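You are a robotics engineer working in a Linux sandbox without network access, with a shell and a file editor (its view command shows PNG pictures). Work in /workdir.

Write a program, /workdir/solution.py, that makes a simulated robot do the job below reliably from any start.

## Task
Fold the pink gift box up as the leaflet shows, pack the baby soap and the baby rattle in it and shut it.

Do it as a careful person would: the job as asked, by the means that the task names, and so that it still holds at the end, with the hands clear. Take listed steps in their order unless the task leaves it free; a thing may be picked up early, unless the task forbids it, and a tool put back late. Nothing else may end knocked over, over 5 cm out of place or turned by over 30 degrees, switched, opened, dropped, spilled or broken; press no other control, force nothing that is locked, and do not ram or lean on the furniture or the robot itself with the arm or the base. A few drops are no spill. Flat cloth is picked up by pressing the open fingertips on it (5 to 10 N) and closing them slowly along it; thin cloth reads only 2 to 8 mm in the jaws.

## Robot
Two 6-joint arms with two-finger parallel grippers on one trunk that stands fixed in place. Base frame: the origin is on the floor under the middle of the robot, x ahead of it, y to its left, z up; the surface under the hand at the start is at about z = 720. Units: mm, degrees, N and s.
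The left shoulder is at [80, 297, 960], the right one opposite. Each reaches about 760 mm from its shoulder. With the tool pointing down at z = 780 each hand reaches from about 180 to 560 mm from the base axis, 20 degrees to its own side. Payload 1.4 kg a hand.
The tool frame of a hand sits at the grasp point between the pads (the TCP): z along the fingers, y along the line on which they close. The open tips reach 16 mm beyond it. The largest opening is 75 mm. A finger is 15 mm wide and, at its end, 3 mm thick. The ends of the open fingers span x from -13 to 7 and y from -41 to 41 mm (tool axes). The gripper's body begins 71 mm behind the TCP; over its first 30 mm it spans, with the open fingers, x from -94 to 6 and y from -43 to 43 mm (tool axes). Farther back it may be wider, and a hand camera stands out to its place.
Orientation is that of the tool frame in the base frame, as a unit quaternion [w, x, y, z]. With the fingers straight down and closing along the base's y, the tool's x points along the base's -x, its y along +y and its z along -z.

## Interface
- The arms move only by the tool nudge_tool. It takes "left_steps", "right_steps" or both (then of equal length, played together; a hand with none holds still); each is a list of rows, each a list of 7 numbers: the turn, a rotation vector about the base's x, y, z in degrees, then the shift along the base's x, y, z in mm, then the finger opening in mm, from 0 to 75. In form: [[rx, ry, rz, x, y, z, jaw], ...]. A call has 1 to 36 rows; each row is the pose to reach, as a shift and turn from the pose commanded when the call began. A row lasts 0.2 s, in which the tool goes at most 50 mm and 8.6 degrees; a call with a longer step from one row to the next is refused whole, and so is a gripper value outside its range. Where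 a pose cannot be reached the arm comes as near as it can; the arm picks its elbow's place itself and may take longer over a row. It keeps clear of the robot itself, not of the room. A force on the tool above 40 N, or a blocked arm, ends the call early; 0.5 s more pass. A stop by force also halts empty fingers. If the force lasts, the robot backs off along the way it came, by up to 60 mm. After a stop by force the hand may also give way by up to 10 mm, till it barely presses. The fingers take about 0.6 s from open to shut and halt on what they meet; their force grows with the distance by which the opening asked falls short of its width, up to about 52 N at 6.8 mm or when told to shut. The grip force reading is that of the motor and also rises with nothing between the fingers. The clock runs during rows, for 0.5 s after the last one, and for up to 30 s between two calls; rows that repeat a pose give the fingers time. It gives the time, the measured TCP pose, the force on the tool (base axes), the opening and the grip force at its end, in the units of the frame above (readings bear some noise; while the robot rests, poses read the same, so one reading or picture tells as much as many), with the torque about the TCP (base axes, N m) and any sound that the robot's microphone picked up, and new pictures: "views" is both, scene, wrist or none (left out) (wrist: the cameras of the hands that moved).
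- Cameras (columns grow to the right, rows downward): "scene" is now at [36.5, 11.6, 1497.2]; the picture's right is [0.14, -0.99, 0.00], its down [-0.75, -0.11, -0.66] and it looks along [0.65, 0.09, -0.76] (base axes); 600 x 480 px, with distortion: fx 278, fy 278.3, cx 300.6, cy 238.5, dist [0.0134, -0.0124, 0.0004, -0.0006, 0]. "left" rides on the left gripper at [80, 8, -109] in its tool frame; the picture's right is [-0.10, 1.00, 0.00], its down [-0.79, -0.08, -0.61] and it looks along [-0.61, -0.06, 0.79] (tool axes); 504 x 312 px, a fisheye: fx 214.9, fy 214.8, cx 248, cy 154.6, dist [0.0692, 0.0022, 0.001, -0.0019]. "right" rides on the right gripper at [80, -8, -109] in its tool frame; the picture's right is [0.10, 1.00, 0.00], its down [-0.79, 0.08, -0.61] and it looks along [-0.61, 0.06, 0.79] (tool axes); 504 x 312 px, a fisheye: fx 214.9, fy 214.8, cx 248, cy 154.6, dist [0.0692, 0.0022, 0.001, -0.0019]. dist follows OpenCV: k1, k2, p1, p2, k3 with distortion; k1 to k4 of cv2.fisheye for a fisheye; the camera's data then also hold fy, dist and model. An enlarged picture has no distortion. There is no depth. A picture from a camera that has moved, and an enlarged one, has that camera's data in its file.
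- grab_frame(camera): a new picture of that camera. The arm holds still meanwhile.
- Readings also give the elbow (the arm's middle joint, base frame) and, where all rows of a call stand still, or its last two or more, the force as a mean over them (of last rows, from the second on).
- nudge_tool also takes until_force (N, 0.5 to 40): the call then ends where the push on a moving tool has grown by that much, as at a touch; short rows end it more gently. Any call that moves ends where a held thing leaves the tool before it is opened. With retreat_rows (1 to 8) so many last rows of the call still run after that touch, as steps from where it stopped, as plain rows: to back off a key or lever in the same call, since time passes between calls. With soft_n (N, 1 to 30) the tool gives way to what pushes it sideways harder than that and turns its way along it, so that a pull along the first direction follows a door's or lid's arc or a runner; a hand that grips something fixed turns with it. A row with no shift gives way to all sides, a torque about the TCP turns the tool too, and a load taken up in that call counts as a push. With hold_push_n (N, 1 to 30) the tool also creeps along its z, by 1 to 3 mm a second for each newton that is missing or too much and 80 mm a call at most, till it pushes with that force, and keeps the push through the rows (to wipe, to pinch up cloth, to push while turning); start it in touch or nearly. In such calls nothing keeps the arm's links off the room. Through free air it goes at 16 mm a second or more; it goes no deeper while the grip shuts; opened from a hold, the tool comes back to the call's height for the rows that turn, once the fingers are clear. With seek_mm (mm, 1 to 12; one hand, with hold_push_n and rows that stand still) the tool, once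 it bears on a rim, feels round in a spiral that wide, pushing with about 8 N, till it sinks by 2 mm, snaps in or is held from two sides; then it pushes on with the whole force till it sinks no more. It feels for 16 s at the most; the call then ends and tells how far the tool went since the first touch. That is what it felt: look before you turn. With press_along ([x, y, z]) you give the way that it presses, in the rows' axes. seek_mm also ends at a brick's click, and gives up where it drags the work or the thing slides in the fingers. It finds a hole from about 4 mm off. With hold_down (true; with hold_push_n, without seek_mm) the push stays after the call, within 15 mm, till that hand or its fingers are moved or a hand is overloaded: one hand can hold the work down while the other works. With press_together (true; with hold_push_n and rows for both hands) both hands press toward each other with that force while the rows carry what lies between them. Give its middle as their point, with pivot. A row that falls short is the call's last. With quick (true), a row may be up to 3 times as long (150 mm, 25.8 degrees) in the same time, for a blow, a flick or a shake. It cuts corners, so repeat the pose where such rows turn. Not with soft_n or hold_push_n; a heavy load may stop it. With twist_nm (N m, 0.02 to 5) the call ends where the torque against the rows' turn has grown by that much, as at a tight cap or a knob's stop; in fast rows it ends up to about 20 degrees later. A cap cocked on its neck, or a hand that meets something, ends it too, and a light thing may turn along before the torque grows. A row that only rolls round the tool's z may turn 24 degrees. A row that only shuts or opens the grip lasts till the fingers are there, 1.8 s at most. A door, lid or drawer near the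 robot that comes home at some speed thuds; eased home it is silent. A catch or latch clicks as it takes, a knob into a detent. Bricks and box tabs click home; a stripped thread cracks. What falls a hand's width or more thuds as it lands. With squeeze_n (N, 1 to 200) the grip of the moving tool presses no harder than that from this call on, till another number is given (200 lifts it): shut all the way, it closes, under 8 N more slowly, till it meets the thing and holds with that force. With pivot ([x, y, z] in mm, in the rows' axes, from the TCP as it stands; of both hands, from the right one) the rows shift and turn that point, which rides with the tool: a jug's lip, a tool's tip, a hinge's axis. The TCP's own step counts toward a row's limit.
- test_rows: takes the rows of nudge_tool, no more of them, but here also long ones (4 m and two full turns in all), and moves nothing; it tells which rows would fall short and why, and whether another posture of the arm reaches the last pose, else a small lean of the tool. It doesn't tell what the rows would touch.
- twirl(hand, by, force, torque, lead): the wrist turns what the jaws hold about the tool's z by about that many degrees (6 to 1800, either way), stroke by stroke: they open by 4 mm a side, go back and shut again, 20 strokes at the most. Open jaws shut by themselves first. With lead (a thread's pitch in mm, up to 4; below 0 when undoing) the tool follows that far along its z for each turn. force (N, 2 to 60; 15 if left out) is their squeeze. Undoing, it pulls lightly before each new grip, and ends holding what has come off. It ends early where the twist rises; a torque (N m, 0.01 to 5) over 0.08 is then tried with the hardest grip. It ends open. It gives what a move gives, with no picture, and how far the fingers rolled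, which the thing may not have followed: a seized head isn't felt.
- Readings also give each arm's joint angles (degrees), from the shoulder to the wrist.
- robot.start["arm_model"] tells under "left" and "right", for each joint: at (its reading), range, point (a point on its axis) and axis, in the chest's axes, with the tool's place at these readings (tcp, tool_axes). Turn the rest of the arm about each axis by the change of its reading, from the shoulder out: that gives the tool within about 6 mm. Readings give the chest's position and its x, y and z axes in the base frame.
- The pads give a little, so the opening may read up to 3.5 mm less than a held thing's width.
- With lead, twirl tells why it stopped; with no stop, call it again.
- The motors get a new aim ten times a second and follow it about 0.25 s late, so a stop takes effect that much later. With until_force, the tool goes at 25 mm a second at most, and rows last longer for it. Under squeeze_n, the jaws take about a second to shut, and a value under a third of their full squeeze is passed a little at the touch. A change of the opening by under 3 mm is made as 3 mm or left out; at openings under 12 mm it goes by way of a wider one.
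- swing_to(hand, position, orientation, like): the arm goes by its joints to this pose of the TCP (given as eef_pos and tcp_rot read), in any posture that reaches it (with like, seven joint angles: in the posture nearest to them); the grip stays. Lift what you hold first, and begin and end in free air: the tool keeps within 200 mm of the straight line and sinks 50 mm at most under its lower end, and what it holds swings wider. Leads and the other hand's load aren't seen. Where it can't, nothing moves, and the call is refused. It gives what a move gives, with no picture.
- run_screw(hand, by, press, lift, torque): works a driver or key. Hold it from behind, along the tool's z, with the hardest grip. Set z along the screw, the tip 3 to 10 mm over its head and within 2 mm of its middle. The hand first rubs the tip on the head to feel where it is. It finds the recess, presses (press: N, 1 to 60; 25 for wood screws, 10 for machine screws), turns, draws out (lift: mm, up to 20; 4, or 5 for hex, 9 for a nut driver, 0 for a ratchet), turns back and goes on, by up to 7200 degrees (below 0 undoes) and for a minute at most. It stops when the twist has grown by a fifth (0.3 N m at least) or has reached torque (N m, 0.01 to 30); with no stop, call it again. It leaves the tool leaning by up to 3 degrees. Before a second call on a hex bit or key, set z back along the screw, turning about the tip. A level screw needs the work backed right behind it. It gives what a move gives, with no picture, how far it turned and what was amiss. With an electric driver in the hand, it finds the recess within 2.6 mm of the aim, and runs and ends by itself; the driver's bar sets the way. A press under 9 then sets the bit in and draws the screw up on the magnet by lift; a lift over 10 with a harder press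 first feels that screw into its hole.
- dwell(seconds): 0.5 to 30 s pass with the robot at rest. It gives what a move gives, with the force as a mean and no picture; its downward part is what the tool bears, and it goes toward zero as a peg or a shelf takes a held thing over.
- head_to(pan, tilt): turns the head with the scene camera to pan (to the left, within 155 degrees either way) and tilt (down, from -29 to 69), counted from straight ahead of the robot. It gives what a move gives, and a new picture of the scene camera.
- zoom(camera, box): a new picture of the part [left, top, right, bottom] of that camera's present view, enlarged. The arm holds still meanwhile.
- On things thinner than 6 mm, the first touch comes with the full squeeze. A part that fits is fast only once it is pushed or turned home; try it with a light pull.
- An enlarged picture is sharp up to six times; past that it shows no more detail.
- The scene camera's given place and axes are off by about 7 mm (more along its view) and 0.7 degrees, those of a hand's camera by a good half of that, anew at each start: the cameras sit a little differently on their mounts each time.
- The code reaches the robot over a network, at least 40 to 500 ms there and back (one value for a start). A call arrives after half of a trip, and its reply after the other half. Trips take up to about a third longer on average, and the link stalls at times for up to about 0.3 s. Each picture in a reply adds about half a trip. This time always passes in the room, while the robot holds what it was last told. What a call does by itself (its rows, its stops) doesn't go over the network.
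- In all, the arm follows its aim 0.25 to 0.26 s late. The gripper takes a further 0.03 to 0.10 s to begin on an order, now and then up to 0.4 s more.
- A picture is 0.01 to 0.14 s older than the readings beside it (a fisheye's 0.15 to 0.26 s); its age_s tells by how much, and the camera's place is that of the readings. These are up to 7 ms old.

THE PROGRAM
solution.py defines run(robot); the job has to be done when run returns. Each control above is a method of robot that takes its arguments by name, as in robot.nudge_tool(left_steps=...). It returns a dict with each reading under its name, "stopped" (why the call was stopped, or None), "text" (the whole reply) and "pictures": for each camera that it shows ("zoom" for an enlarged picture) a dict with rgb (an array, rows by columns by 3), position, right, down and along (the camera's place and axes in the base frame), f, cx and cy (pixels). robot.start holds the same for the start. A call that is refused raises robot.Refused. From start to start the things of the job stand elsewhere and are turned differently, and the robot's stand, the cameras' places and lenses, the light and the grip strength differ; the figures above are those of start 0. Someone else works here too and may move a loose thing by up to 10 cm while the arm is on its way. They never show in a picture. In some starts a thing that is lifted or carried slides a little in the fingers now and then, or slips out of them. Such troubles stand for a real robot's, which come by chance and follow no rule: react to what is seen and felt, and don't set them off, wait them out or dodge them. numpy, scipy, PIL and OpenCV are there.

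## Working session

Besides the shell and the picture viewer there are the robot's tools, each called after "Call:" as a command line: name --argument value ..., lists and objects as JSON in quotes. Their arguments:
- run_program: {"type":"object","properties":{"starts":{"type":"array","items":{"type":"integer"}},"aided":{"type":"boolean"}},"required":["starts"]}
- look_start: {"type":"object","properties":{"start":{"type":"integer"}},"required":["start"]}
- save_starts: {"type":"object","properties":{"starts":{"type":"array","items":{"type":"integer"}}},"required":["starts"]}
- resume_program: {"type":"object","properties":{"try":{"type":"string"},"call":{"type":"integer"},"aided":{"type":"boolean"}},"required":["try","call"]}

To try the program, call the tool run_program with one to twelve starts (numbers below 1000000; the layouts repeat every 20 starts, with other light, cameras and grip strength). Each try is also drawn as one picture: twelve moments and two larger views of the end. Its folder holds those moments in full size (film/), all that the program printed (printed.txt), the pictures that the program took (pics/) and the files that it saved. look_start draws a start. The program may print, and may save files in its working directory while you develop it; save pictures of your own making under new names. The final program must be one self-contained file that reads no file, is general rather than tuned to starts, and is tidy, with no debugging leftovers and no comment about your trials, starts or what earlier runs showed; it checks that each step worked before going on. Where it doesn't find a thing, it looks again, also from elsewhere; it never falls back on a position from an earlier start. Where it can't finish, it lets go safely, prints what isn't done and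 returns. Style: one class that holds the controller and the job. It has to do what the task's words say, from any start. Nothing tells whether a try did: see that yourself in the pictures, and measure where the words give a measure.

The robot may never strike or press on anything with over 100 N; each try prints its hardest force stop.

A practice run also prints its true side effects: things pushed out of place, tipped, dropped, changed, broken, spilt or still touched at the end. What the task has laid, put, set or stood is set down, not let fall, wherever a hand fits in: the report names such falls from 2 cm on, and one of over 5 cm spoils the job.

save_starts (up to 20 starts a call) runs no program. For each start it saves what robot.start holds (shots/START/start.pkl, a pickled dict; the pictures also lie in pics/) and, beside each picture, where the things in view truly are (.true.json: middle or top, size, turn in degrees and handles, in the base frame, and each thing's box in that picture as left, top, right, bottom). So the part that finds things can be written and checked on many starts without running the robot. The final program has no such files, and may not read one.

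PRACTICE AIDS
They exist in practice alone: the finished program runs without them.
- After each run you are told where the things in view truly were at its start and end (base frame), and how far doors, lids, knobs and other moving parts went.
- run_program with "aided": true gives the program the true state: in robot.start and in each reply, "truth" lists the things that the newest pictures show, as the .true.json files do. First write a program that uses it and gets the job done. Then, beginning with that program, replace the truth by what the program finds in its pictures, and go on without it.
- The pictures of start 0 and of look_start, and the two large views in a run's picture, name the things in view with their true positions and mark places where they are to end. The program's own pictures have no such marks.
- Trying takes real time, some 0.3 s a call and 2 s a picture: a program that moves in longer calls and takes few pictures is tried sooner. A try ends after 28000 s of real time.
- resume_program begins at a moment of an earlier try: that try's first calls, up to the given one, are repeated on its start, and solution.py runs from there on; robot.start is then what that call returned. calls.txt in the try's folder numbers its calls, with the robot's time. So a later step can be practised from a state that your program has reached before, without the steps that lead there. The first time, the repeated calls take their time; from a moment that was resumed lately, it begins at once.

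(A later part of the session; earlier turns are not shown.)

Call:
run_program --starts '[0]' --aided true

```text
start 0: the program crashed; ended at 89 s after 78 calls; force stops 0; side effects: gift box is still touched; picture: runs/011_start0/film.png
truly, at the start (base frame, mm): pink gift box middle [429.0, 115.0, 721.0], turned 178.0 degrees; baby soap middle [547.0, 313.0, 729.0], turned 113.0 degrees; pink gift box inside top [429.0, 113.0, 723.0], turned 178.0 degrees; baby rattle middle [533.0, -309.0, 729.0], turned 130.0 degrees; pink gift box inner wall middle [434.0, 268.0, 721.0], turned to -0.0 degrees (shut 90.0, open 0.0); pink gift box wall top middle [433.0, 238.0, 721.0], turned to -0.0 degrees (shut 90.0, open 0.0); pink gift box front wall middle [432.0, 208.0, 721.0], turned to -0.0 degrees (shut 90.0, open 0.0); pink gift box right front ear middle [319.0, 211.0, 721.0], turned to -0.0 degrees (shut 90.0, open 0.0); pink gift box left front ear middle [545.0, 204.0, 721.0], turned to -0.0 degrees (shut 90.0, open 0.0); pink gift box right side middle [316.0, 119.0, 721.0], turned to -0.0 degrees (shut 90.0, open 0.0); pink gift box left side middle [542.0, 112.0, 721.0], turned to -0.0 degrees (shut 90.0, open 0.0); pink gift box back wall middle [426.0, 22.0, 721.0], turned to -0.0 degrees (shut 90.0, open 0.0); pink gift box right back ear middle [313.0, 26.0, 721.0], turned to 0.0 degrees (shut 90.0, open 0.0); pink gift box left back ear middle [539.0, 19.0, 721.0], turned to 0.0 degrees (shut 90.0, open 0.0); pink gift box lid middle [423.0, -66.0, 721.0], turned to -0.0 degrees (shut 90.0, open 0.0); pink gift box right lid wing middle [321.0, -66.0, 721.0], turned to 0.0 degrees (shut 90.0, open 0.0)
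truly, at the end (base frame, mm): pink gift box middle [429.0, 114.0, 721.0], turned 178.0 degrees; baby soap middle [547.0, 313.0, 729.0], turned 113.0 degrees; pink gift box inside top [429.0, 112.0, 723.0], turned 178.0 degrees; baby rattle middle [533.0, -309.0, 729.0], turned 130.0 degrees; pink gift box back wall middle [426.0, 21.0, 721.0], turned to 0.0 degrees (shut 90.0, open 0.0); pink gift box inner wall middle [435.0, 267.0, 724.0], turned to 1.4 degrees (shut 90.0, open 0.0); pink gift box wall top middle [434.0, 237.0, 722.0], turned to 1.6 degrees (shut 90.0, open 0.0); pink gift box front wall middle [433.0, 207.0, 722.0], turned to 0.9 degrees (shut 90.0, open 0.0); pink gift box right back ear middle [313.0, 25.0, 722.0], turned to 1.0 degrees (shut 90.0, open 0.0); pink gift box left back ear middle [539.0, 18.0, 722.0], turned to 1.0 degrees (shut 90.0, open 0.0); pink gift box lid middle [423.0, -67.0, 722.0], turned to 0.0 degrees (shut 90.0, open 0.0); pink gift box right side middle [316.0, 118.0, 721.0], turned to 0.0 degrees (shut 90.0, open 0.0); pink gift box left side middle [543.0, 110.0, 721.0], turned to 0.0 degrees (shut 90.0, open 0.0); pink gift box left front ear middle [546.0, 203.0, 722.0], turned to -0.0 degrees (shut 90.0, open 0.0); pink gift box right front ear middle [320.0, 210.0, 722.0], turned to -0.0 degrees (shut 90.0, open 0.0); pink gift box right lid wing middle [322.0, -67.0, 722.0], turned to -0.0 degrees (shut 90.0, open 0.0)
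truly, parts that move: pink gift box inner wall turns from 90 (shut) to 0 (open) degrees: -0 at the start, -0 to 1.4 on the way, 1.4 at the end; pink gift box wall top turns from 90 (shut) to 0 (open) degrees: -0 at the start, -0 to 1.6 on the way, 1.6 at the end; pink gift box front wall turns from 90 (shut) to 0 (open) degrees: -0 at the start, -0 to 2.6 on the way, 0.9 at the end; pink gift box right front ear turns from 90 (shut) to 0 (open) degrees: -0 at the start, -0 to -0 on the way, -0 at the end; pink gift box left front ear turns from 90 (shut) to 0 (open) degrees: -0 at the start, -0 to -0 on the way, -0 at the end; pink gift box right side turns from 90 (shut) to 0 (open) degrees: -0 at the start, -0 to -0 on the way, 0 at the end; pink gift box left side turns from 90 (shut) to 0 (open) degrees: -0 at the start, -0 to -0 on the way, 0 at the end; pink gift box back wall turns from 90 (shut) to 0 (open) degrees: -0 at the start, -0 to -0 on the way, 0 at the end
 r t 64.2 p [425.4  53.5 736.6] dp [-1.8 -2.4 -1.8] dq [-0.   0.1  0.2  0.3  0.1 -0.1] F [0.2, 2.3, 19.0] 
mount [  67.7    5.  -106.1] [  79.1    7.1 -109.4]
 tip [   2.6 -181.4    7.8] F [0.8, -0.6, 0.8] [429.0, 115.0] {}
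   seen tip [  17.2 -183.3   13.1] 220
3 tip [   5.6 -180.4    5.7] F [-6.6, 1.2, 2.9] [429.0, 115.0] {}
1 tip [   5.2 -180.4    5.5] F [-6.0, 1.7, 5.6] [429.0, 115.0] {}
   seen tip [   7.3 -183.2    6.3] 179
2 tip [   5.4 -180.1    5.5] F [-3.7, 3.2, 6.2] [429.0, 115.0] {}
4 tip [   5.5 -179.     5.6] F [-4.9, 4.2, 5.0] [429.0, 115.0] {}
6 tip [   5.5 -178.     5.6] F [-3.7, 7.0, 5.5] [429.0, 115.0] {}
(0, 2) tip [   4.5 -177.3    6.5] F [0.1, 7.1, 2.5] [429.0, 115.0] {}
(0, 3) tip [   4.9 -177.3    6.6] F [0.5, 7.3, -1.6] [429.0, 115.0] {}
(0, 4) tip [   4.5 -177.3    7.2] F [-1.6, 6.5, -1.0] [429.0, 115.0] {}
(0, 6) tip [   5.  -177.3    7.3] F [-2.4, 7.1, -2.7] [429.0, 115.0] {}
(0, 9) tip [   4.3 -176.6    7.6] F [-0.4, 6.8, -2.7] [429.0, 115.0] {'front': 0.2}
(0, 12) tip [   4.4 -176.6   10.5] F [-0.8, 6.5, -3.2] [429.0, 114.0] {'front': 1.5}
(0, 16) tip [   4.7 -176.6   14.1] F [-1.2, 6.3, -2.9] [429.0, 114.0] {'inner': 0.8, 'top': 1.1, 'front': 2.5}
   TRUE  88.6 ([429.0, 114.0, 721.0], 178.0, 0) {'inner': 1.4, 'top': 1.6, 'front': 0.9, 'earBR': 1.0, 'earBL': 1.0}
Traceback (most recent call last):
  File "solution.py", line 332, in run
    s.go('left',tip(W(x,y,25),RL),RL,v=15);s.go('left',tip(W(x,y,10),RL),v=4); show('')
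    ~~~~^^^^^^^^^^^^^^^^^^^^^^^^^^^^^^^^^^
  File "solution.py", line 158, in go
    def go(s,h,p=None,R=None,j=None,F=None,v=25,w=6,hold=0,**kw): return s.play({h:s.line(h,[(p,R,j,F)]+[(None,None,None)]*hold,v,w)},**kw)
                                                                                   ~~~~~~^^^^^^^^^^^^^^^^^^^^^^^^^^^^^^^^^^^^^^^^^^^
  File "solution.py", line 121, in line
    if e>1: raise RuntimeError(f'unreachable {h} {p} {q} {e}')
            ^^^^^^^^^^^^^^^^^^^^^^^^^^^^^^^^^^^^^^^^^^^^^^^^^^
RuntimeError: unreachable left [556.6 199.5 763.5] [ 7.2 79.8 25.8 73.  78.1  5.3] 7.6195018661134535
```

```bash
cd /workdir; ls; ls dev runs; cat b.sh
```

```text
__pycache__
b.sh
dev
pics
runs
shots
solution.py
start0
dev:
aid.py
base.py
cal.pkl
ctl.py
e1.py
e2.py
e3.py
e4.py
e5.py
fit0.py
model.py
mont.py
t1.py
t2.py
t3.py
t4.py
t5.py
t6.py
t7.py
t8.py
tips.py

runs:
002_start0
003_start0
004_start0
004_start3
005_start0
006_start0
007_start9
008_start0
009_start0
010_start0
011_start0
#!/bin/bash
cd /workdir; cat "$@" > solution.py; python3 -m py_compile solution.py
```

```bash
cd /workdir; cat dev/base.py dev/ctl.py dev/aid.py
```

```text
import numpy as np, cv2, time, pickle
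from scipy.spatial.transform import Rotation as Rot
np.set_printoptions(precision=1, suppress=True, linewidth=160)
def rv(v): return Rot.from_rotvec(np.radians(v)).as_matrix()
def tov(R): return np.degrees(Rot.from_matrix(R).as_rotvec())
def Rz(a): return rv([0,0,a])
def Rx(a): return rv([a,0,0])
def Ry(a): return rv([0,a,0])
def quat(q): return Rot.from_quat([q[1],q[2],q[3],q[0]]).as_matrix()
DOWN=np.diag([-1.,1.,-1.])
class Arm:
    def __init__(s,m,chest=(0,0,960)):
        k=[0,1,3,4,5,6]
        s.at=np.array(m['at'])[k]; s.rng=np.array(m['range'])[k]
        s.pt=np.array(m['point'])[k]+chest; s.ax=np.array(m['axis'])[k]; s.ax/=np.linalg.norm(s.ax,axis=1)[:,None]
        s.tcp=np.array(m['tcp'])+chest
        U,_,V=np.linalg.svd(np.array(m['tool_axes']).T); s.R0=U@V
    def fk(s,q,full=False):
        R=np.eye(3); t=np.zeros(3); P=[];A=[]
        for i in range(6):
            P.append(R@s.pt[i]+t);A.append(R@s.ax[i])
            Ri=cv2.Rodrigues(s.ax[i]*np.radians(q[i]-s.at[i]))[0]
            t=R@(s.pt[i]-Ri@s.pt[i])+t; R=R@Ri
        p=R@s.tcp+t
        if full: return p,R@s.R0,np.array(P),np.array(A)
        return p,R@s.R0
    def ik(s,p,R,q=None,n=60):
        q=np.array(s.at if q is None else q,float)
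        for _ in range(n):
            pp,RR,P,A=s.fk(q,True)
            e=np.r_[p-pp,200*cv2.Rodrigues(R@RR.T)[0].ravel()]
            if np.linalg.norm(e)<0.05: break
            J=np.r_[np.cross(A,pp-P).T,200*A.T]
            d=np.degrees(np.linalg.solve(J.T@J+50*np.eye(6),J.T@e))
            q=np.clip(q+d*min(1,25/max(abs(d).max(),1e-9)),s.rng[:,0],s.rng[:,1])
        return q,np.linalg.norm(e)
def project(c,P):
    d=np.asarray(P,float)-c['position']
    x,y,z=d@c['right'],d@c['down'],d@c['along']
    return proj_cam(c,np.stack([x,y,z],-1))
def proj_cam(c,X):
    x,y,z=X[...,0],X[...,1],X[...,2]
    if c.get('model')=='fisheye':
        r=np.hypot(x,y)+1e-9; t=np.arctan2(r,z); k=c['dist']; t2=t*t
        s=t*(1+t2*(k[0]+t2*(k[1]+t2*(k[2]+t2*k[3]))))/r; u,v=x*s,y*s
    else:
        u,v=x/z,y/z
        if 'dist' in c:
            k=c['dist']; r2=u*u+v*v; g=1+r2*(k[0]+r2*(k[1]+r2*k[4]))
            u,v=u*g+2*k[2]*u*v+k[3]*(r2+2*u*u),v*g+k[2]*(r2+2*v*v)+2*k[3]*u*v
    return np.stack([c['cx']+c['f']*u,c['cy']+c.get('fy',c['f'])*v],-1)
class Ctl:
    def __init__(s,robot):
        s.robot=robot; s.r=robot.start
        s.cmd={h:s.pose(h) for h in ('left','right')}
        s.jaw={h:75. for h in s.cmd}
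        s.pics=[]
    def pose(s,h): return np.array(s.r[h+'_eef_pos'],float),quat(s.r[h+'_tcp_rot'])
    def show(s,tag,h):
        p,R=s.pose(h); c=s.cmd[h]
        print(tag,h,'t',s.r['time_s'],'p',p,'dp',p-c[0],'dR',tov(R@c[1].T),'F',s.r[h+'_ft_force'],'jaw',s.r[h+'_opening'],'q',s.r[h+'_joint angles'],s.r['stopped'] or '')
    def play(s,paths,**kw):
        n=max(len(v) for v in paths.values())
        for k in range(0,n,36):
            a={}
            for h,v in paths.items():
                v=v+[v[-1]]*(n-len(v)); p0,R0=s.cmd[h]
                a[h+'_steps']=[[*map(float,tov(R@R0.T)),*map(float,p-p0),float(j)] for p,R,j in v[k:k+36]]
                p,R,j=v[k:k+36][-1]; s.cmd[h]=(p,R); s.jaw[h]=j
            s.r=s.robot.nudge_tool(**a,**kw)
            if s.r['stopped']:
                print('STOP',s.r['stopped']); break
        return s.r
    def line(s,h,way,v=30,w=7):
        p0,R0=s.cmd[h]; j0=s.jaw[h]; out=[]
        for p,R,j in way:
            p=p0 if p is None else np.array(p,float); R=R0 if R is None else R; j=j0 if j is None else j
            d=tov(R@R0.T); n=int(max(1,np.ceil(np.linalg.norm(p-p0)/v),np.ceil(np.linalg.norm(d)/w)))
            out+=[(p0+(p-p0)*i/n,rv(d*i/n)@R0,j) for i in range(1,n+1)]
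            p0,R0,j0=p,R,j
        return out
    def go(s,h,p=None,R=None,j=None,v=30,w=7,**kw): return s.play({h:s.line(h,[(p,R,j)],v,w)},**kw)
    def keep(s,r,tag=''):
        for k,c in r['pictures'].items():
            s.pics.append(dict(c,cam=k,tag=tag,state={a:b for a,b in s.r.items() if a not in('pictures','text','arm_model')},truth=r.get('truth'),cmd=dict(s.cmd)))
        return r
    def grab(s,cam,tag=''): return s.keep(s.robot.grab_frame(camera=cam),tag)
    def zoom(s,cam,box,tag=''): return s.keep(s.robot.zoom(camera=cam,box=[int(b) for b in box]),tag or cam)
    def dump(s): pickle.dump(s.pics,open('pics.pkl','wb'))
import copy
STIFF=np.array([80,80,80,10,10,10.])
BAND=np.array([.4,1.45,1.1,1.,.9,.55])
class Hand:
    def __init__(s,name,start):
        s.name=name; s.arm=Arm(start['arm_model'][name]); s.qc=s.arm.at.copy(); s.q=s.qc.copy(); s.jaw=75.
        s.off=np.zeros(6); s.ff=np.zeros(6); s.band=BAND.copy(); s.bias=np.zeros(6)
        s.F=np.zeros(3); s.at=np.array([0,0,16.]); s.cam_dp=np.zeros(3); s.cam_dr=np.zeros(3)
    def sag(s,q):
        p,R,P,A=s.arm.fk(q,True)
        return (np.cross(p-R@[44,0,90]-P,[0,0,-1])*A).sum(1)*[0,.5/400,0,.8/100,0,0]
    def true(s,q): return s.arm.fk(q+s.off+s.sag(q))
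    def solve(s,p,R,q):
        d=s.off+s.sag(q); qt,e=s.arm.ik(p,R,q+d)
        return qt-s.off-s.sag(qt-d),e
class Ctl2:
    def __init__(s,robot):
        s.robot=robot; s.r=robot.start; s.H={h:Hand(h,robot.start) for h in('left','right')}; s.pics=[]; s.log=[]
    def read(s,h): return np.array(s.r[h+'_joint angles'])[[0,1,3,4,5,6]]
    def fine(s,h):
        return s.H[h].arm.ik(np.array(s.r[h+'_eef_pos'],float),quat(s.r[h+'_tcp_rot']),s.read(h))[0]*0+s.read(h)
    def pose(s,h): return s.H[h].true(s.read(h))
    def aim(s,h): return s.H[h].true(s.H[h].q)
    def line(s,h,way,v=25,w=6):
        H=s.H[h]; q=H.q; p0,R0=H.true(q); j0=H.jaw; out=[]; F0=H.F
        for p,R,j,*F in way:
            F=np.array(F[0],float) if F and F[0] is not None else F0
            p=p0 if p is None else np.array(p,float); R=R0 if R is None else R; j=j0 if j is None else j
            d=tov(R@R0.T); n=int(max(1,np.ceil(np.linalg.norm(p-p0)/v),np.ceil(np.linalg.norm(d)/w),np.ceil(np.linalg.norm(F-F0)/1.5)))
            for i in range(1,n+1):
                q,e=H.solve(p0+(p-p0)*i/n,rv(d*i/n)@R0,q)
                if e>1: raise RuntimeError(f'unreachable {h} {p} {q} {e}')
                out.append((q,j,F0+(F-F0)*i/n))
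            p0,R0,j0,F0=p,R,j,F
        return out
    def joints(s,h,p,R,j=None,seed=None):
        H=s.H[h]; q,e=H.solve(np.array(p,float),R,H.q if seed is None else seed)
        if e>1: raise RuntimeError(f'unreachable {h} {p} {q} {e}')
        n=int(np.ceil(max(1,abs(q-H.q).max()/4)))
        return [(H.q+(q-H.q)*i/n,H.jaw if j is None else j,np.zeros(3)) for i in range(1,n+1)]
    def play(s,paths,**kw):
        C={}
        for h,v in paths.items():
            H=s.H[h]; C[h]=[]
            for q,j,F in v:
                H.F=F; p,R,P,A=H.arm.fk(q,True); dq=np.degrees(np.cross(A,p+R@H.at-P)@F/1000/STIFF)
                H.ff=np.clip(H.ff+(q-H.q)*12,-H.band,H.band); H.q=q; C[h].append((q+H.ff+H.bias+dq,j))
        n=max(map(len,C.values())); hs=list(C); seq=[]; last={h:s.H[h].qc for h in hs}
        for k in range(n):
            cur={h:C[h][min(k,len(C[h])-1)] for h in hs}; m=1
            for h in hs:
                (a,A),(b,B)=s.H[h].arm.fk(last[h]),s.H[h].arm.fk(cur[h][0])
                m=max(m,int(np.ceil(max(np.linalg.norm(a-b)/45,np.linalg.norm(tov(A@B.T))/7.8))))
            seq+=[{h:(last[h]+(cur[h][0]-last[h])*i/m,cur[h][1]) for h in hs} for i in range(1,m+1)]
            last={h:cur[h][0] for h in hs}
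        for k in range(0,len(seq),36):
            a={}
            for h in hs:
                H=s.H[h]; p0,R0=H.arm.fk(H.qc); a[h+'_steps']=[]
                for row in seq[k:k+36]:
                    H.qc,H.jaw=row[h]; p,R=H.arm.fk(H.qc)
                    a[h+'_steps'].append([*map(float,tov(R@R0.T)),*map(float,p-p0),float(H.jaw)])
            s.r=s.robot.nudge_tool(**a,**kw)
            s.log.append((copy.deepcopy({h:(H.q,H.qc) for h,H in s.H.items()}),{a:b for a,b in s.r.items() if a not in('pictures',)}))
            odd=[l for l in s.r['text'].split('\n') if not l.startswith(('time_s','left_','right_','chest','head','left joints','right joints'))]
            if s.r['stopped'] or odd: print('STOP',s.r['stopped'],odd)
            if s.r['stopped']: break
        return s.r
    def go(s,h,p=None,R=None,j=None,F=None,v=25,w=6,hold=0,**kw): return s.play({h:s.line(h,[(p,R,j,F)]+[(None,None,None)]*hold,v,w)},**kw)
    def show(s,tag,h):
        p,R=s.pose(h); a,A=s.aim(h)
        print(tag,h[0],'t',s.r['time_s'],'p',p,'dp',p-a,'dq',s.read(h)-s.H[h].q,'F',s.r[h+'_ft_force'],s.r['stopped'] or '')
    def keep(s,r,tag=''):
        for k,c in r['pictures'].items():
            s.pics.append(dict(c,cam=k,tag=tag,state={a:b for a,b in s.r.items() if a not in('pictures','text','arm_model')},truth=r.get('truth')))
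        return r
    def grab(s,cam,tag=''): return s.keep(s.robot.grab_frame(camera=cam),tag)
    def zoom(s,cam,box,tag=''): return s.keep(s.robot.zoom(camera=cam,box=[int(b) for b in box]),tag or cam)
    def dump(s): pickle.dump(s.log,open('log.pkl','wb')); pickle.dump(s.pics,open('pics.pkl','wb'))
TN={'inner wall':'inner','wall top':'top','front wall':'front','right front ear':'earFR','left front ear':'earFL','right side':'sideR','left side':'sideL','back wall':'back','right back ear':'earBR','left back ear':'earBL','lid':'lid','right lid wing':'wingR','left lid wing':'wingL','lid flap':'flap'}
def truth(r):
    a={};b=None
    for t in r.get('truth') or []:
        if t['name']=='pink gift box': b=(t['centre'],t['yaw'],t['tilt'])
        elif t['name'][14:] in TN: a[TN[t['name'][14:]]]=t['now']
    return b,a
def tr(r,tag=''):
    b,a=truth(r); print('   TRUE',tag,r.get('time_s'),b,{k:v for k,v in a.items() if abs(v)>.5})
```

```bash
cd /workdir; cat dev/model.py dev/fit0.py dev/tips.py dev/e4.py
```

```text
TH=3.0; TABLE=720.
def _mirror(half): return half+[(-x,y) for x,y in half[::-1]]
def _panels():
    P={'base':(None,None,None,[(86.5,-66.7),(86.5,66.7),(-86.5,66.7),(-86.5,-66.7)],[])}
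    for k,sx in (('R',1),('L',-1)):
        P['side'+k]=('base',(86.5*sx,0),(0,-sx),[(86.5*sx,-63.6),(139.8*sx,-63.6),(139.8*sx,63.6),(86.5*sx,63.6)],[1])
        for e,sy in (('F',-1),('B',1)):
            P['ear'+e+k]=('side'+k,(0,63.4*sy),(sy,0),[(x*sx,y*sy) for x,y in ((90,63.4),(90,122.4),(128,122.4),(138,103),(138,63.4))],[0,1,2,3])
    P['front']=('base',(0,-66.7),(-1,0),_mirror([(86.6,-66.7),(88.2,-72),(88.2,-119.9)]),[1,3])
    P['top']=('front',(0,-119.9),(-1,0),_mirror([(83.6,-119.9),(83.3,-126.6)]),[])
    P['inner']=('top',(0,-126.6),(-1,0),_mirror([(83.3,-126.6),(80.6,-177.7),(65,-177.7),(63.5,-180.7),(31.5,-180.7),(30,-177.7)]),[0,1,3,5,7,9,10])
    P['back']=('base',(0,66.7),(1,0),_mirror([(86.4,66.7),(86.4,119.8)]),[0,2])
    P['lid']=('back',(0,119.8),(1,0),_mirror([(82.3,119.8),(82.3,242.6)]),[])
    for k,sx in (('R',1),('L',-1)):
        P['wing'+k]=('lid',(82*sx,0),(0,-sx),[(x*sx,y) for x,y in ((82.3,125.7),(91.9,127.4),(101.2,133.3),(109.8,143.3),(118.4,156.5),(127.3,174.5),(127.3,217.4),(82.3,235.2))],[0,1,2,3,4,5,6])
    P['flap']=('lid',(0,242.6),(1,0),_mirror([(78,242.6),(66.7,286.2)]),[0,1,2])
    return P
PANELS=_panels(); NAMES=list(PANELS)
SLOTS=[[(29.3*s,-62.7),(66*s,-62.7),(66*s,-58),(29.3*s,-58)] for s in (1,-1)]
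def frames(ang):
    """Place of each panel in the box frame: flat point -> R @ point + t."""
    F={}
    for n,(par,piv,ax,_,_) in PANELS.items():
        if par is None: F[n]=(np.eye(3),np.zeros(3)); continue
        R=cv2.Rodrigues(np.array([*ax,0.])*np.radians(ang.get(n,0.)))[0]; p=np.array([*piv,TH/2])
        Rp,tp=F[par]; F[n]=(Rp@R,Rp@(p-R@p)+tp)
    return F
def inside(poly,x,y):
    c=np.zeros(x.shape,bool)
    for (x0,y0),(x1,y1) in zip(poly,poly[1:]+poly[:1]):
        if y0!=y1: c^=((y0>y)!=(y1>y))&(x<x0+(y-y0)*(x1-x0)/(y1-y0))
    return c
def _samples(step=4.):
    out=[]
    def add(n,poly,edges,hole=False):
        a=np.array(poly,float); b=np.roll(a,-1,0); sg=np.sign((a[:,0]*b[:,1]-a[:,1]*b[:,0]).sum())*(-1 if hole else 1)
        for i in edges:
            d=b[i]-a[i]; L=np.linalg.norm(d); d/=L; m=max(1,int(L/step))
            for k in range(m): out.append([NAMES.index(n),*(a[i]+d*L*(k+.5)/m),*d,sg*d[1],-sg*d[0]])
    for n,v in PANELS.items(): add(n,v[3],v[4])
    for s in SLOTS: add('base',s,[0,2],True)
    return np.array(out)
SAMPLES=_samples()
def cast(F,eye,P):
    """Per panel, the ray parameter (1 at P) at which the rays from eye through P meet it; inf where they miss."""
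    T=np.full((len(NAMES),len(P)),np.inf)
    for i,n in enumerate(NAMES):
        R,t=F[n]; e=(eye-t)@R; d=(P-eye)@R
        z=TH if e[2]>TH/2 else 0.
        k=(z-e[2])/np.where(abs(d[:,2])<1e-6,1e-6,d[:,2])
        ok=(k>0)&inside(PANELS[n][3],e[0]+k*d[:,0],e[1]+k*d[:,1])
        if n=='base':
            for s in SLOTS: ok&=~inside(s,e[0]+k*d[:,0],e[1]+k*d[:,1])
        T[i,ok]=k[ok]
    return T
def edge_points(F,eye,S=None):
    """Cut edges on the faces turned to the eye: points, tangents, outward normals, facing."""
    S=SAMPLES if S is None else S
    R=np.array([F[n][0] for n in NAMES]); t=np.array([F[n][1] for n in NAMES]); i=S[:,0].astype(int)
    up=np.einsum('ij,ij->i',eye-t,R[:,:,2])>TH/2
    p=np.c_[S[:,1:3],TH*up[i]]
    P=np.einsum('nij,nj->ni',R[i],p)+t[i]
    return P,np.einsum('nij,nj->ni',R[i][:,:,:2],S[:,3:5]),np.einsum('nij,nj->ni',R[i][:,:,:2],S[:,5:7]),R[i][:,:,2],p
def magenta(rgb):
    f=rgb.astype(np.float32)
    return f[...,0]+f[...,2]-2*f[...,1]
def cam_in(c,R,t):
    """camera c expressed in the frame (R,t)"""
    d=dict(c); d['position']=(c['position']-t)@R
    for k in ('right','down','along'): d[k]=c[k]@R
    return d
def cam_axes(c):
    U,_,V=np.linalg.svd(np.array([c['right'],c['down'],c['along']]).T); return U@V
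def fit_cam(c,Rc,pc,ang={},only=None,radii=(24,16,10,6,4,3,2),draw=None):
    """refine camera pose (Rc,pc in box frame) on the cut edges"""
    M=cv2.GaussianBlur(magenta(c['rgb']),(0,0),0.8); h,w=M.shape
    V=c['rgb'].max(2); dark=cv2.dilate(cv2.morphologyEx((V<85).astype(np.uint8),cv2.MORPH_OPEN,np.ones((5,5),np.uint8)),np.ones((7,7),np.uint8))
    pink=np.percentile(M[M>25],60) if (M>25).sum()>100 else 50
    F=frames(ang); S=SAMPLES if only is None else SAMPLES[np.isin(SAMPLES[:,0],[NAMES.index(n) for n in only])]
    for rad in radii:
        P,T,N,Z,_=edge_points(F,pc,S)
        vis=cast(F,pc,P).min(0)>0.97
        f=lambda X:proj_cam(c,(X-pc)@Rc)
        uv=f(P); tn=f(P+T)-uv; on=f(P+N)-uv; n=np.c_[tn[:,1],-tn[:,0]]; n/=np.linalg.norm(n,axis=1)[:,None]+1e-9; n*=np.sign((n*on).sum(1))[:,None]
        vis&=(((P-pc)@Rc)[:,2]>10)&(uv[:,0]>3)&(uv[:,0]<w-4)&(uv[:,1]>3)&(uv[:,1]<h-4)
        if rad>6: vis&=np.isinf(cast(F,pc,P+N*8).min(0))
        P,uv,n=P[vis],uv[vis],n[vis]
        s=np.arange(-rad-1.5,rad+1.51,.5); g=(uv[:,None]+n[:,None]*s[None,:,None]).astype(np.float32)
        pr=cv2.remap(M,g[...,0],g[...,1],cv2.INTER_LINEAR,borderMode=cv2.BORDER_REPLICATE); dk=cv2.remap(dark,g[...,0],g[...,1],cv2.INTER_NEAREST,borderValue=1)
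        d=(pr[:,:-4]-pr[:,4:])*(dk[:,2:-2]==0); ss=s[2:-2]
        k=(d*(1-.5*(ss/(rad+1))**2)).argmax(1); k=np.clip(k,1,len(ss)-2); I=np.arange(len(k))
        a,b,e=d[I,k-1],d[I,k],d[I,k+1]; off=ss[k]+.5*np.clip(.5*(a-e)/np.minimum(a-2*b+e,-1e-6),-1,1)
        ok=(b>.18*pink)&(a>0)&(e>0)
        P,n,tg=P[ok],n[ok],(uv+n*off[:,None])[ok]
        for it in range(4):
            X=(P-pc)@Rc; r=((proj_cam(c,X)-tg)*n).sum(1)
            J=np.empty((len(r),6))
            for j in range(3):
                e=np.eye(3)[j]
                J[:,j]=((proj_cam(c,X-e*.01)-tg)*n).sum(1)/.01-r/.01
                J[:,3+j]=((proj_cam(c,X-np.cross(e*1e-4,X))-tg)*n).sum(1)/1e-4-r/1e-4
            sc=max(.4,rad/4); W=1/(1+(r/sc)**2)/sc**2
            H=J.T@(J*W[:,None]); dx=-np.linalg.solve(H+np.diag([.01]*3+[200]*3),J.T@(W*r))
            pc=pc+Rc@dx[:3]; Rc=Rc@cv2.Rodrigues(dx[3:])[0]
    if draw is not None:
        im=cv2.resize(c['rgb'][...,::-1],None,fx=2,fy=2,interpolation=cv2.INTER_CUBIC)
        for p in proj_cam(c,(P-pc)@Rc): cv2.circle(im,tuple(int(x) for x in p*2+1),1,(255,0,0),-1)
        draw.append(im)
    return Rc,pc,dict(n=len(r),rms=float(np.median(abs(r))),cov=np.linalg.inv(H+1e-9*np.eye(6)),r=r,P=P)
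def find_tips(c):
    """ends of the two open fingers in an enlarged hand picture"""
    V=cv2.GaussianBlur(c['rgb'].max(2).astype(np.float32),(0,0),.8); h,w=V.shape; out=[]
    lo=np.percentile(V,5); hi=np.percentile(V[:h//4],50)
    n,lab,st,_=cv2.connectedComponentsWithStats(cv2.morphologyEx((V<(lo+hi)/2).astype(np.uint8),cv2.MORPH_OPEN,np.ones((3,3),np.uint8)))
    for k in np.argsort(-st[1:,4])[:2]+1:
        ys,xs=np.nonzero(lab==k); top=ys.min(); m=ys<=top+c['f']/150
        out.append((xs[m].mean(),top-.5+(1-min(1,(ys==top).sum()/max(1,(ys==top+1).sum())))))
    return np.array(sorted(out))
def ray(c,uv):
    d=np.c_[(uv[:,0]-c['cx'])/c['f'],(uv[:,1]-c['cy'])/c['f'],np.ones(len(uv))]
    return d/np.linalg.norm(d,axis=1)[:,None]
def mount(c,p,R,opening=74.9):
    Rm=R.T@cam_axes(c); d=ray(c,find_tips(c))@Rm.T
    T=np.array([[6.3,-opening/2-2.15,15.3],[6.3,opening/2+2.15,15.3]])
    A=[np.eye(3)-np.outer(x,x) for x in d]
    return Rm,np.linalg.solve(A[0]+A[1],A[0]@T[0]+A[1]@T[1]),R.T@(c['position']-p)
def run(robot):
    s=Ctl2(robot)
    s.H['left'].off=np.array([-0.07,-1.38,1.19,-1.22,0.04,0.15]); s.H['right'].off=np.array([1.23,-1.0,1.2,-2.15,2.56,0])
    Rb,tb=Rz(178.1),np.array([429,115,720.])
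    W=lambda x,y,z:Rb@[x,y,z]+tb
    s.keep(robot.head_to(pan=10,tilt=60)); c=s.pics[-1]
    RR=Rx(15)@Rz(90)@DOWN; RL=Rx(-12)@Rz(-2)@DOWN
    AT=np.array([0,39.6,16])
    tipR=lambda P,R:P-R@[0,0,16]
    s.H['left'].at=AT
    tip=lambda P,R:P-R@AT+corr
    corr=np.zeros(3)
    s.play({'left':s.joints('left',tip(W(0,-190,60),RL),RL,75),'right':s.joints('right',W(0,55,120),RR,75)})
    for H in s.H.values(): H.band[:]=0
    for st,n in ((.3,14),(-.3,18),(.3,18)):
        for k in range(n): s.play({h:[(H.q+st,75,np.zeros(3))] for h,H in s.H.items()})
    s.r=robot.dwell(seconds=5); s.play({h:[(H.q,75,np.zeros(3))] for h,H in s.H.items()})
    for H in s.H.values(): H.band[:]=BAND
    s.go('right',tipR(W(0,55,12),RR),RR,v=15)
    s.go('right',tipR(W(0,55,3),RR),v=4); s.go('right',F=[0,0,-14]); s.show('','right')
    s.zoom('left',[170,100,330,200]); Rm,pm,p0=mount(s.pics[-1],np.array(s.r['left_eef_pos']),quat(s.r['left_tcp_rot'])); print('mount',pm,p0)
    def look():
        s.r=robot.dwell(seconds=.5); s.grab('left'); c=s.pics[-1]; p,R=s.pose('left')
        Rc,pc,i=fit_cam(c,Rb.T@R@Rm,Rb.T@(p+R@pm-tb),radii=(12,8,5,3,2))
        t=Rc@Rm.T@(AT-pm)+pc; print('   seen tip',t,i['n']); return Rb@t+tb-(p+R@AT)
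    def show(tag):
        p,R=s.pose('left'); b,a=truth(s.r); print(tag,'tip',(p+R@AT-corr-tb)@Rb,'F',s.r['left_ft_force'],b[0][:2],{k:v for k,v in a.items() if abs(v)>.15})
    for x,y in ((0,-181),(-110,-126)):
        s.go('left',tip(W(x,y,25),RL),RL,v=15);s.go('left',tip(W(x,y,10),RL),v=4); show('')
        corr=-look()
        for z in (3,1): s.go('left',tip(W(x,y,z),RL),v=2); show(z)
        look()
        for F in (2,4,6): s.go('left',F=[0,-F,0]); show(F)
        for z in (2,3,4,6,9,12,16): s.go('left',tip(W(x,y+3,z),RL),v=1); show((x,z))
        s.zoom('left',[260,100,350,156])
        s.go('left',tip(W(x,y-20,40),RL),F=[0,0,0],v=10); tr(s.r)
    s.dump()
```

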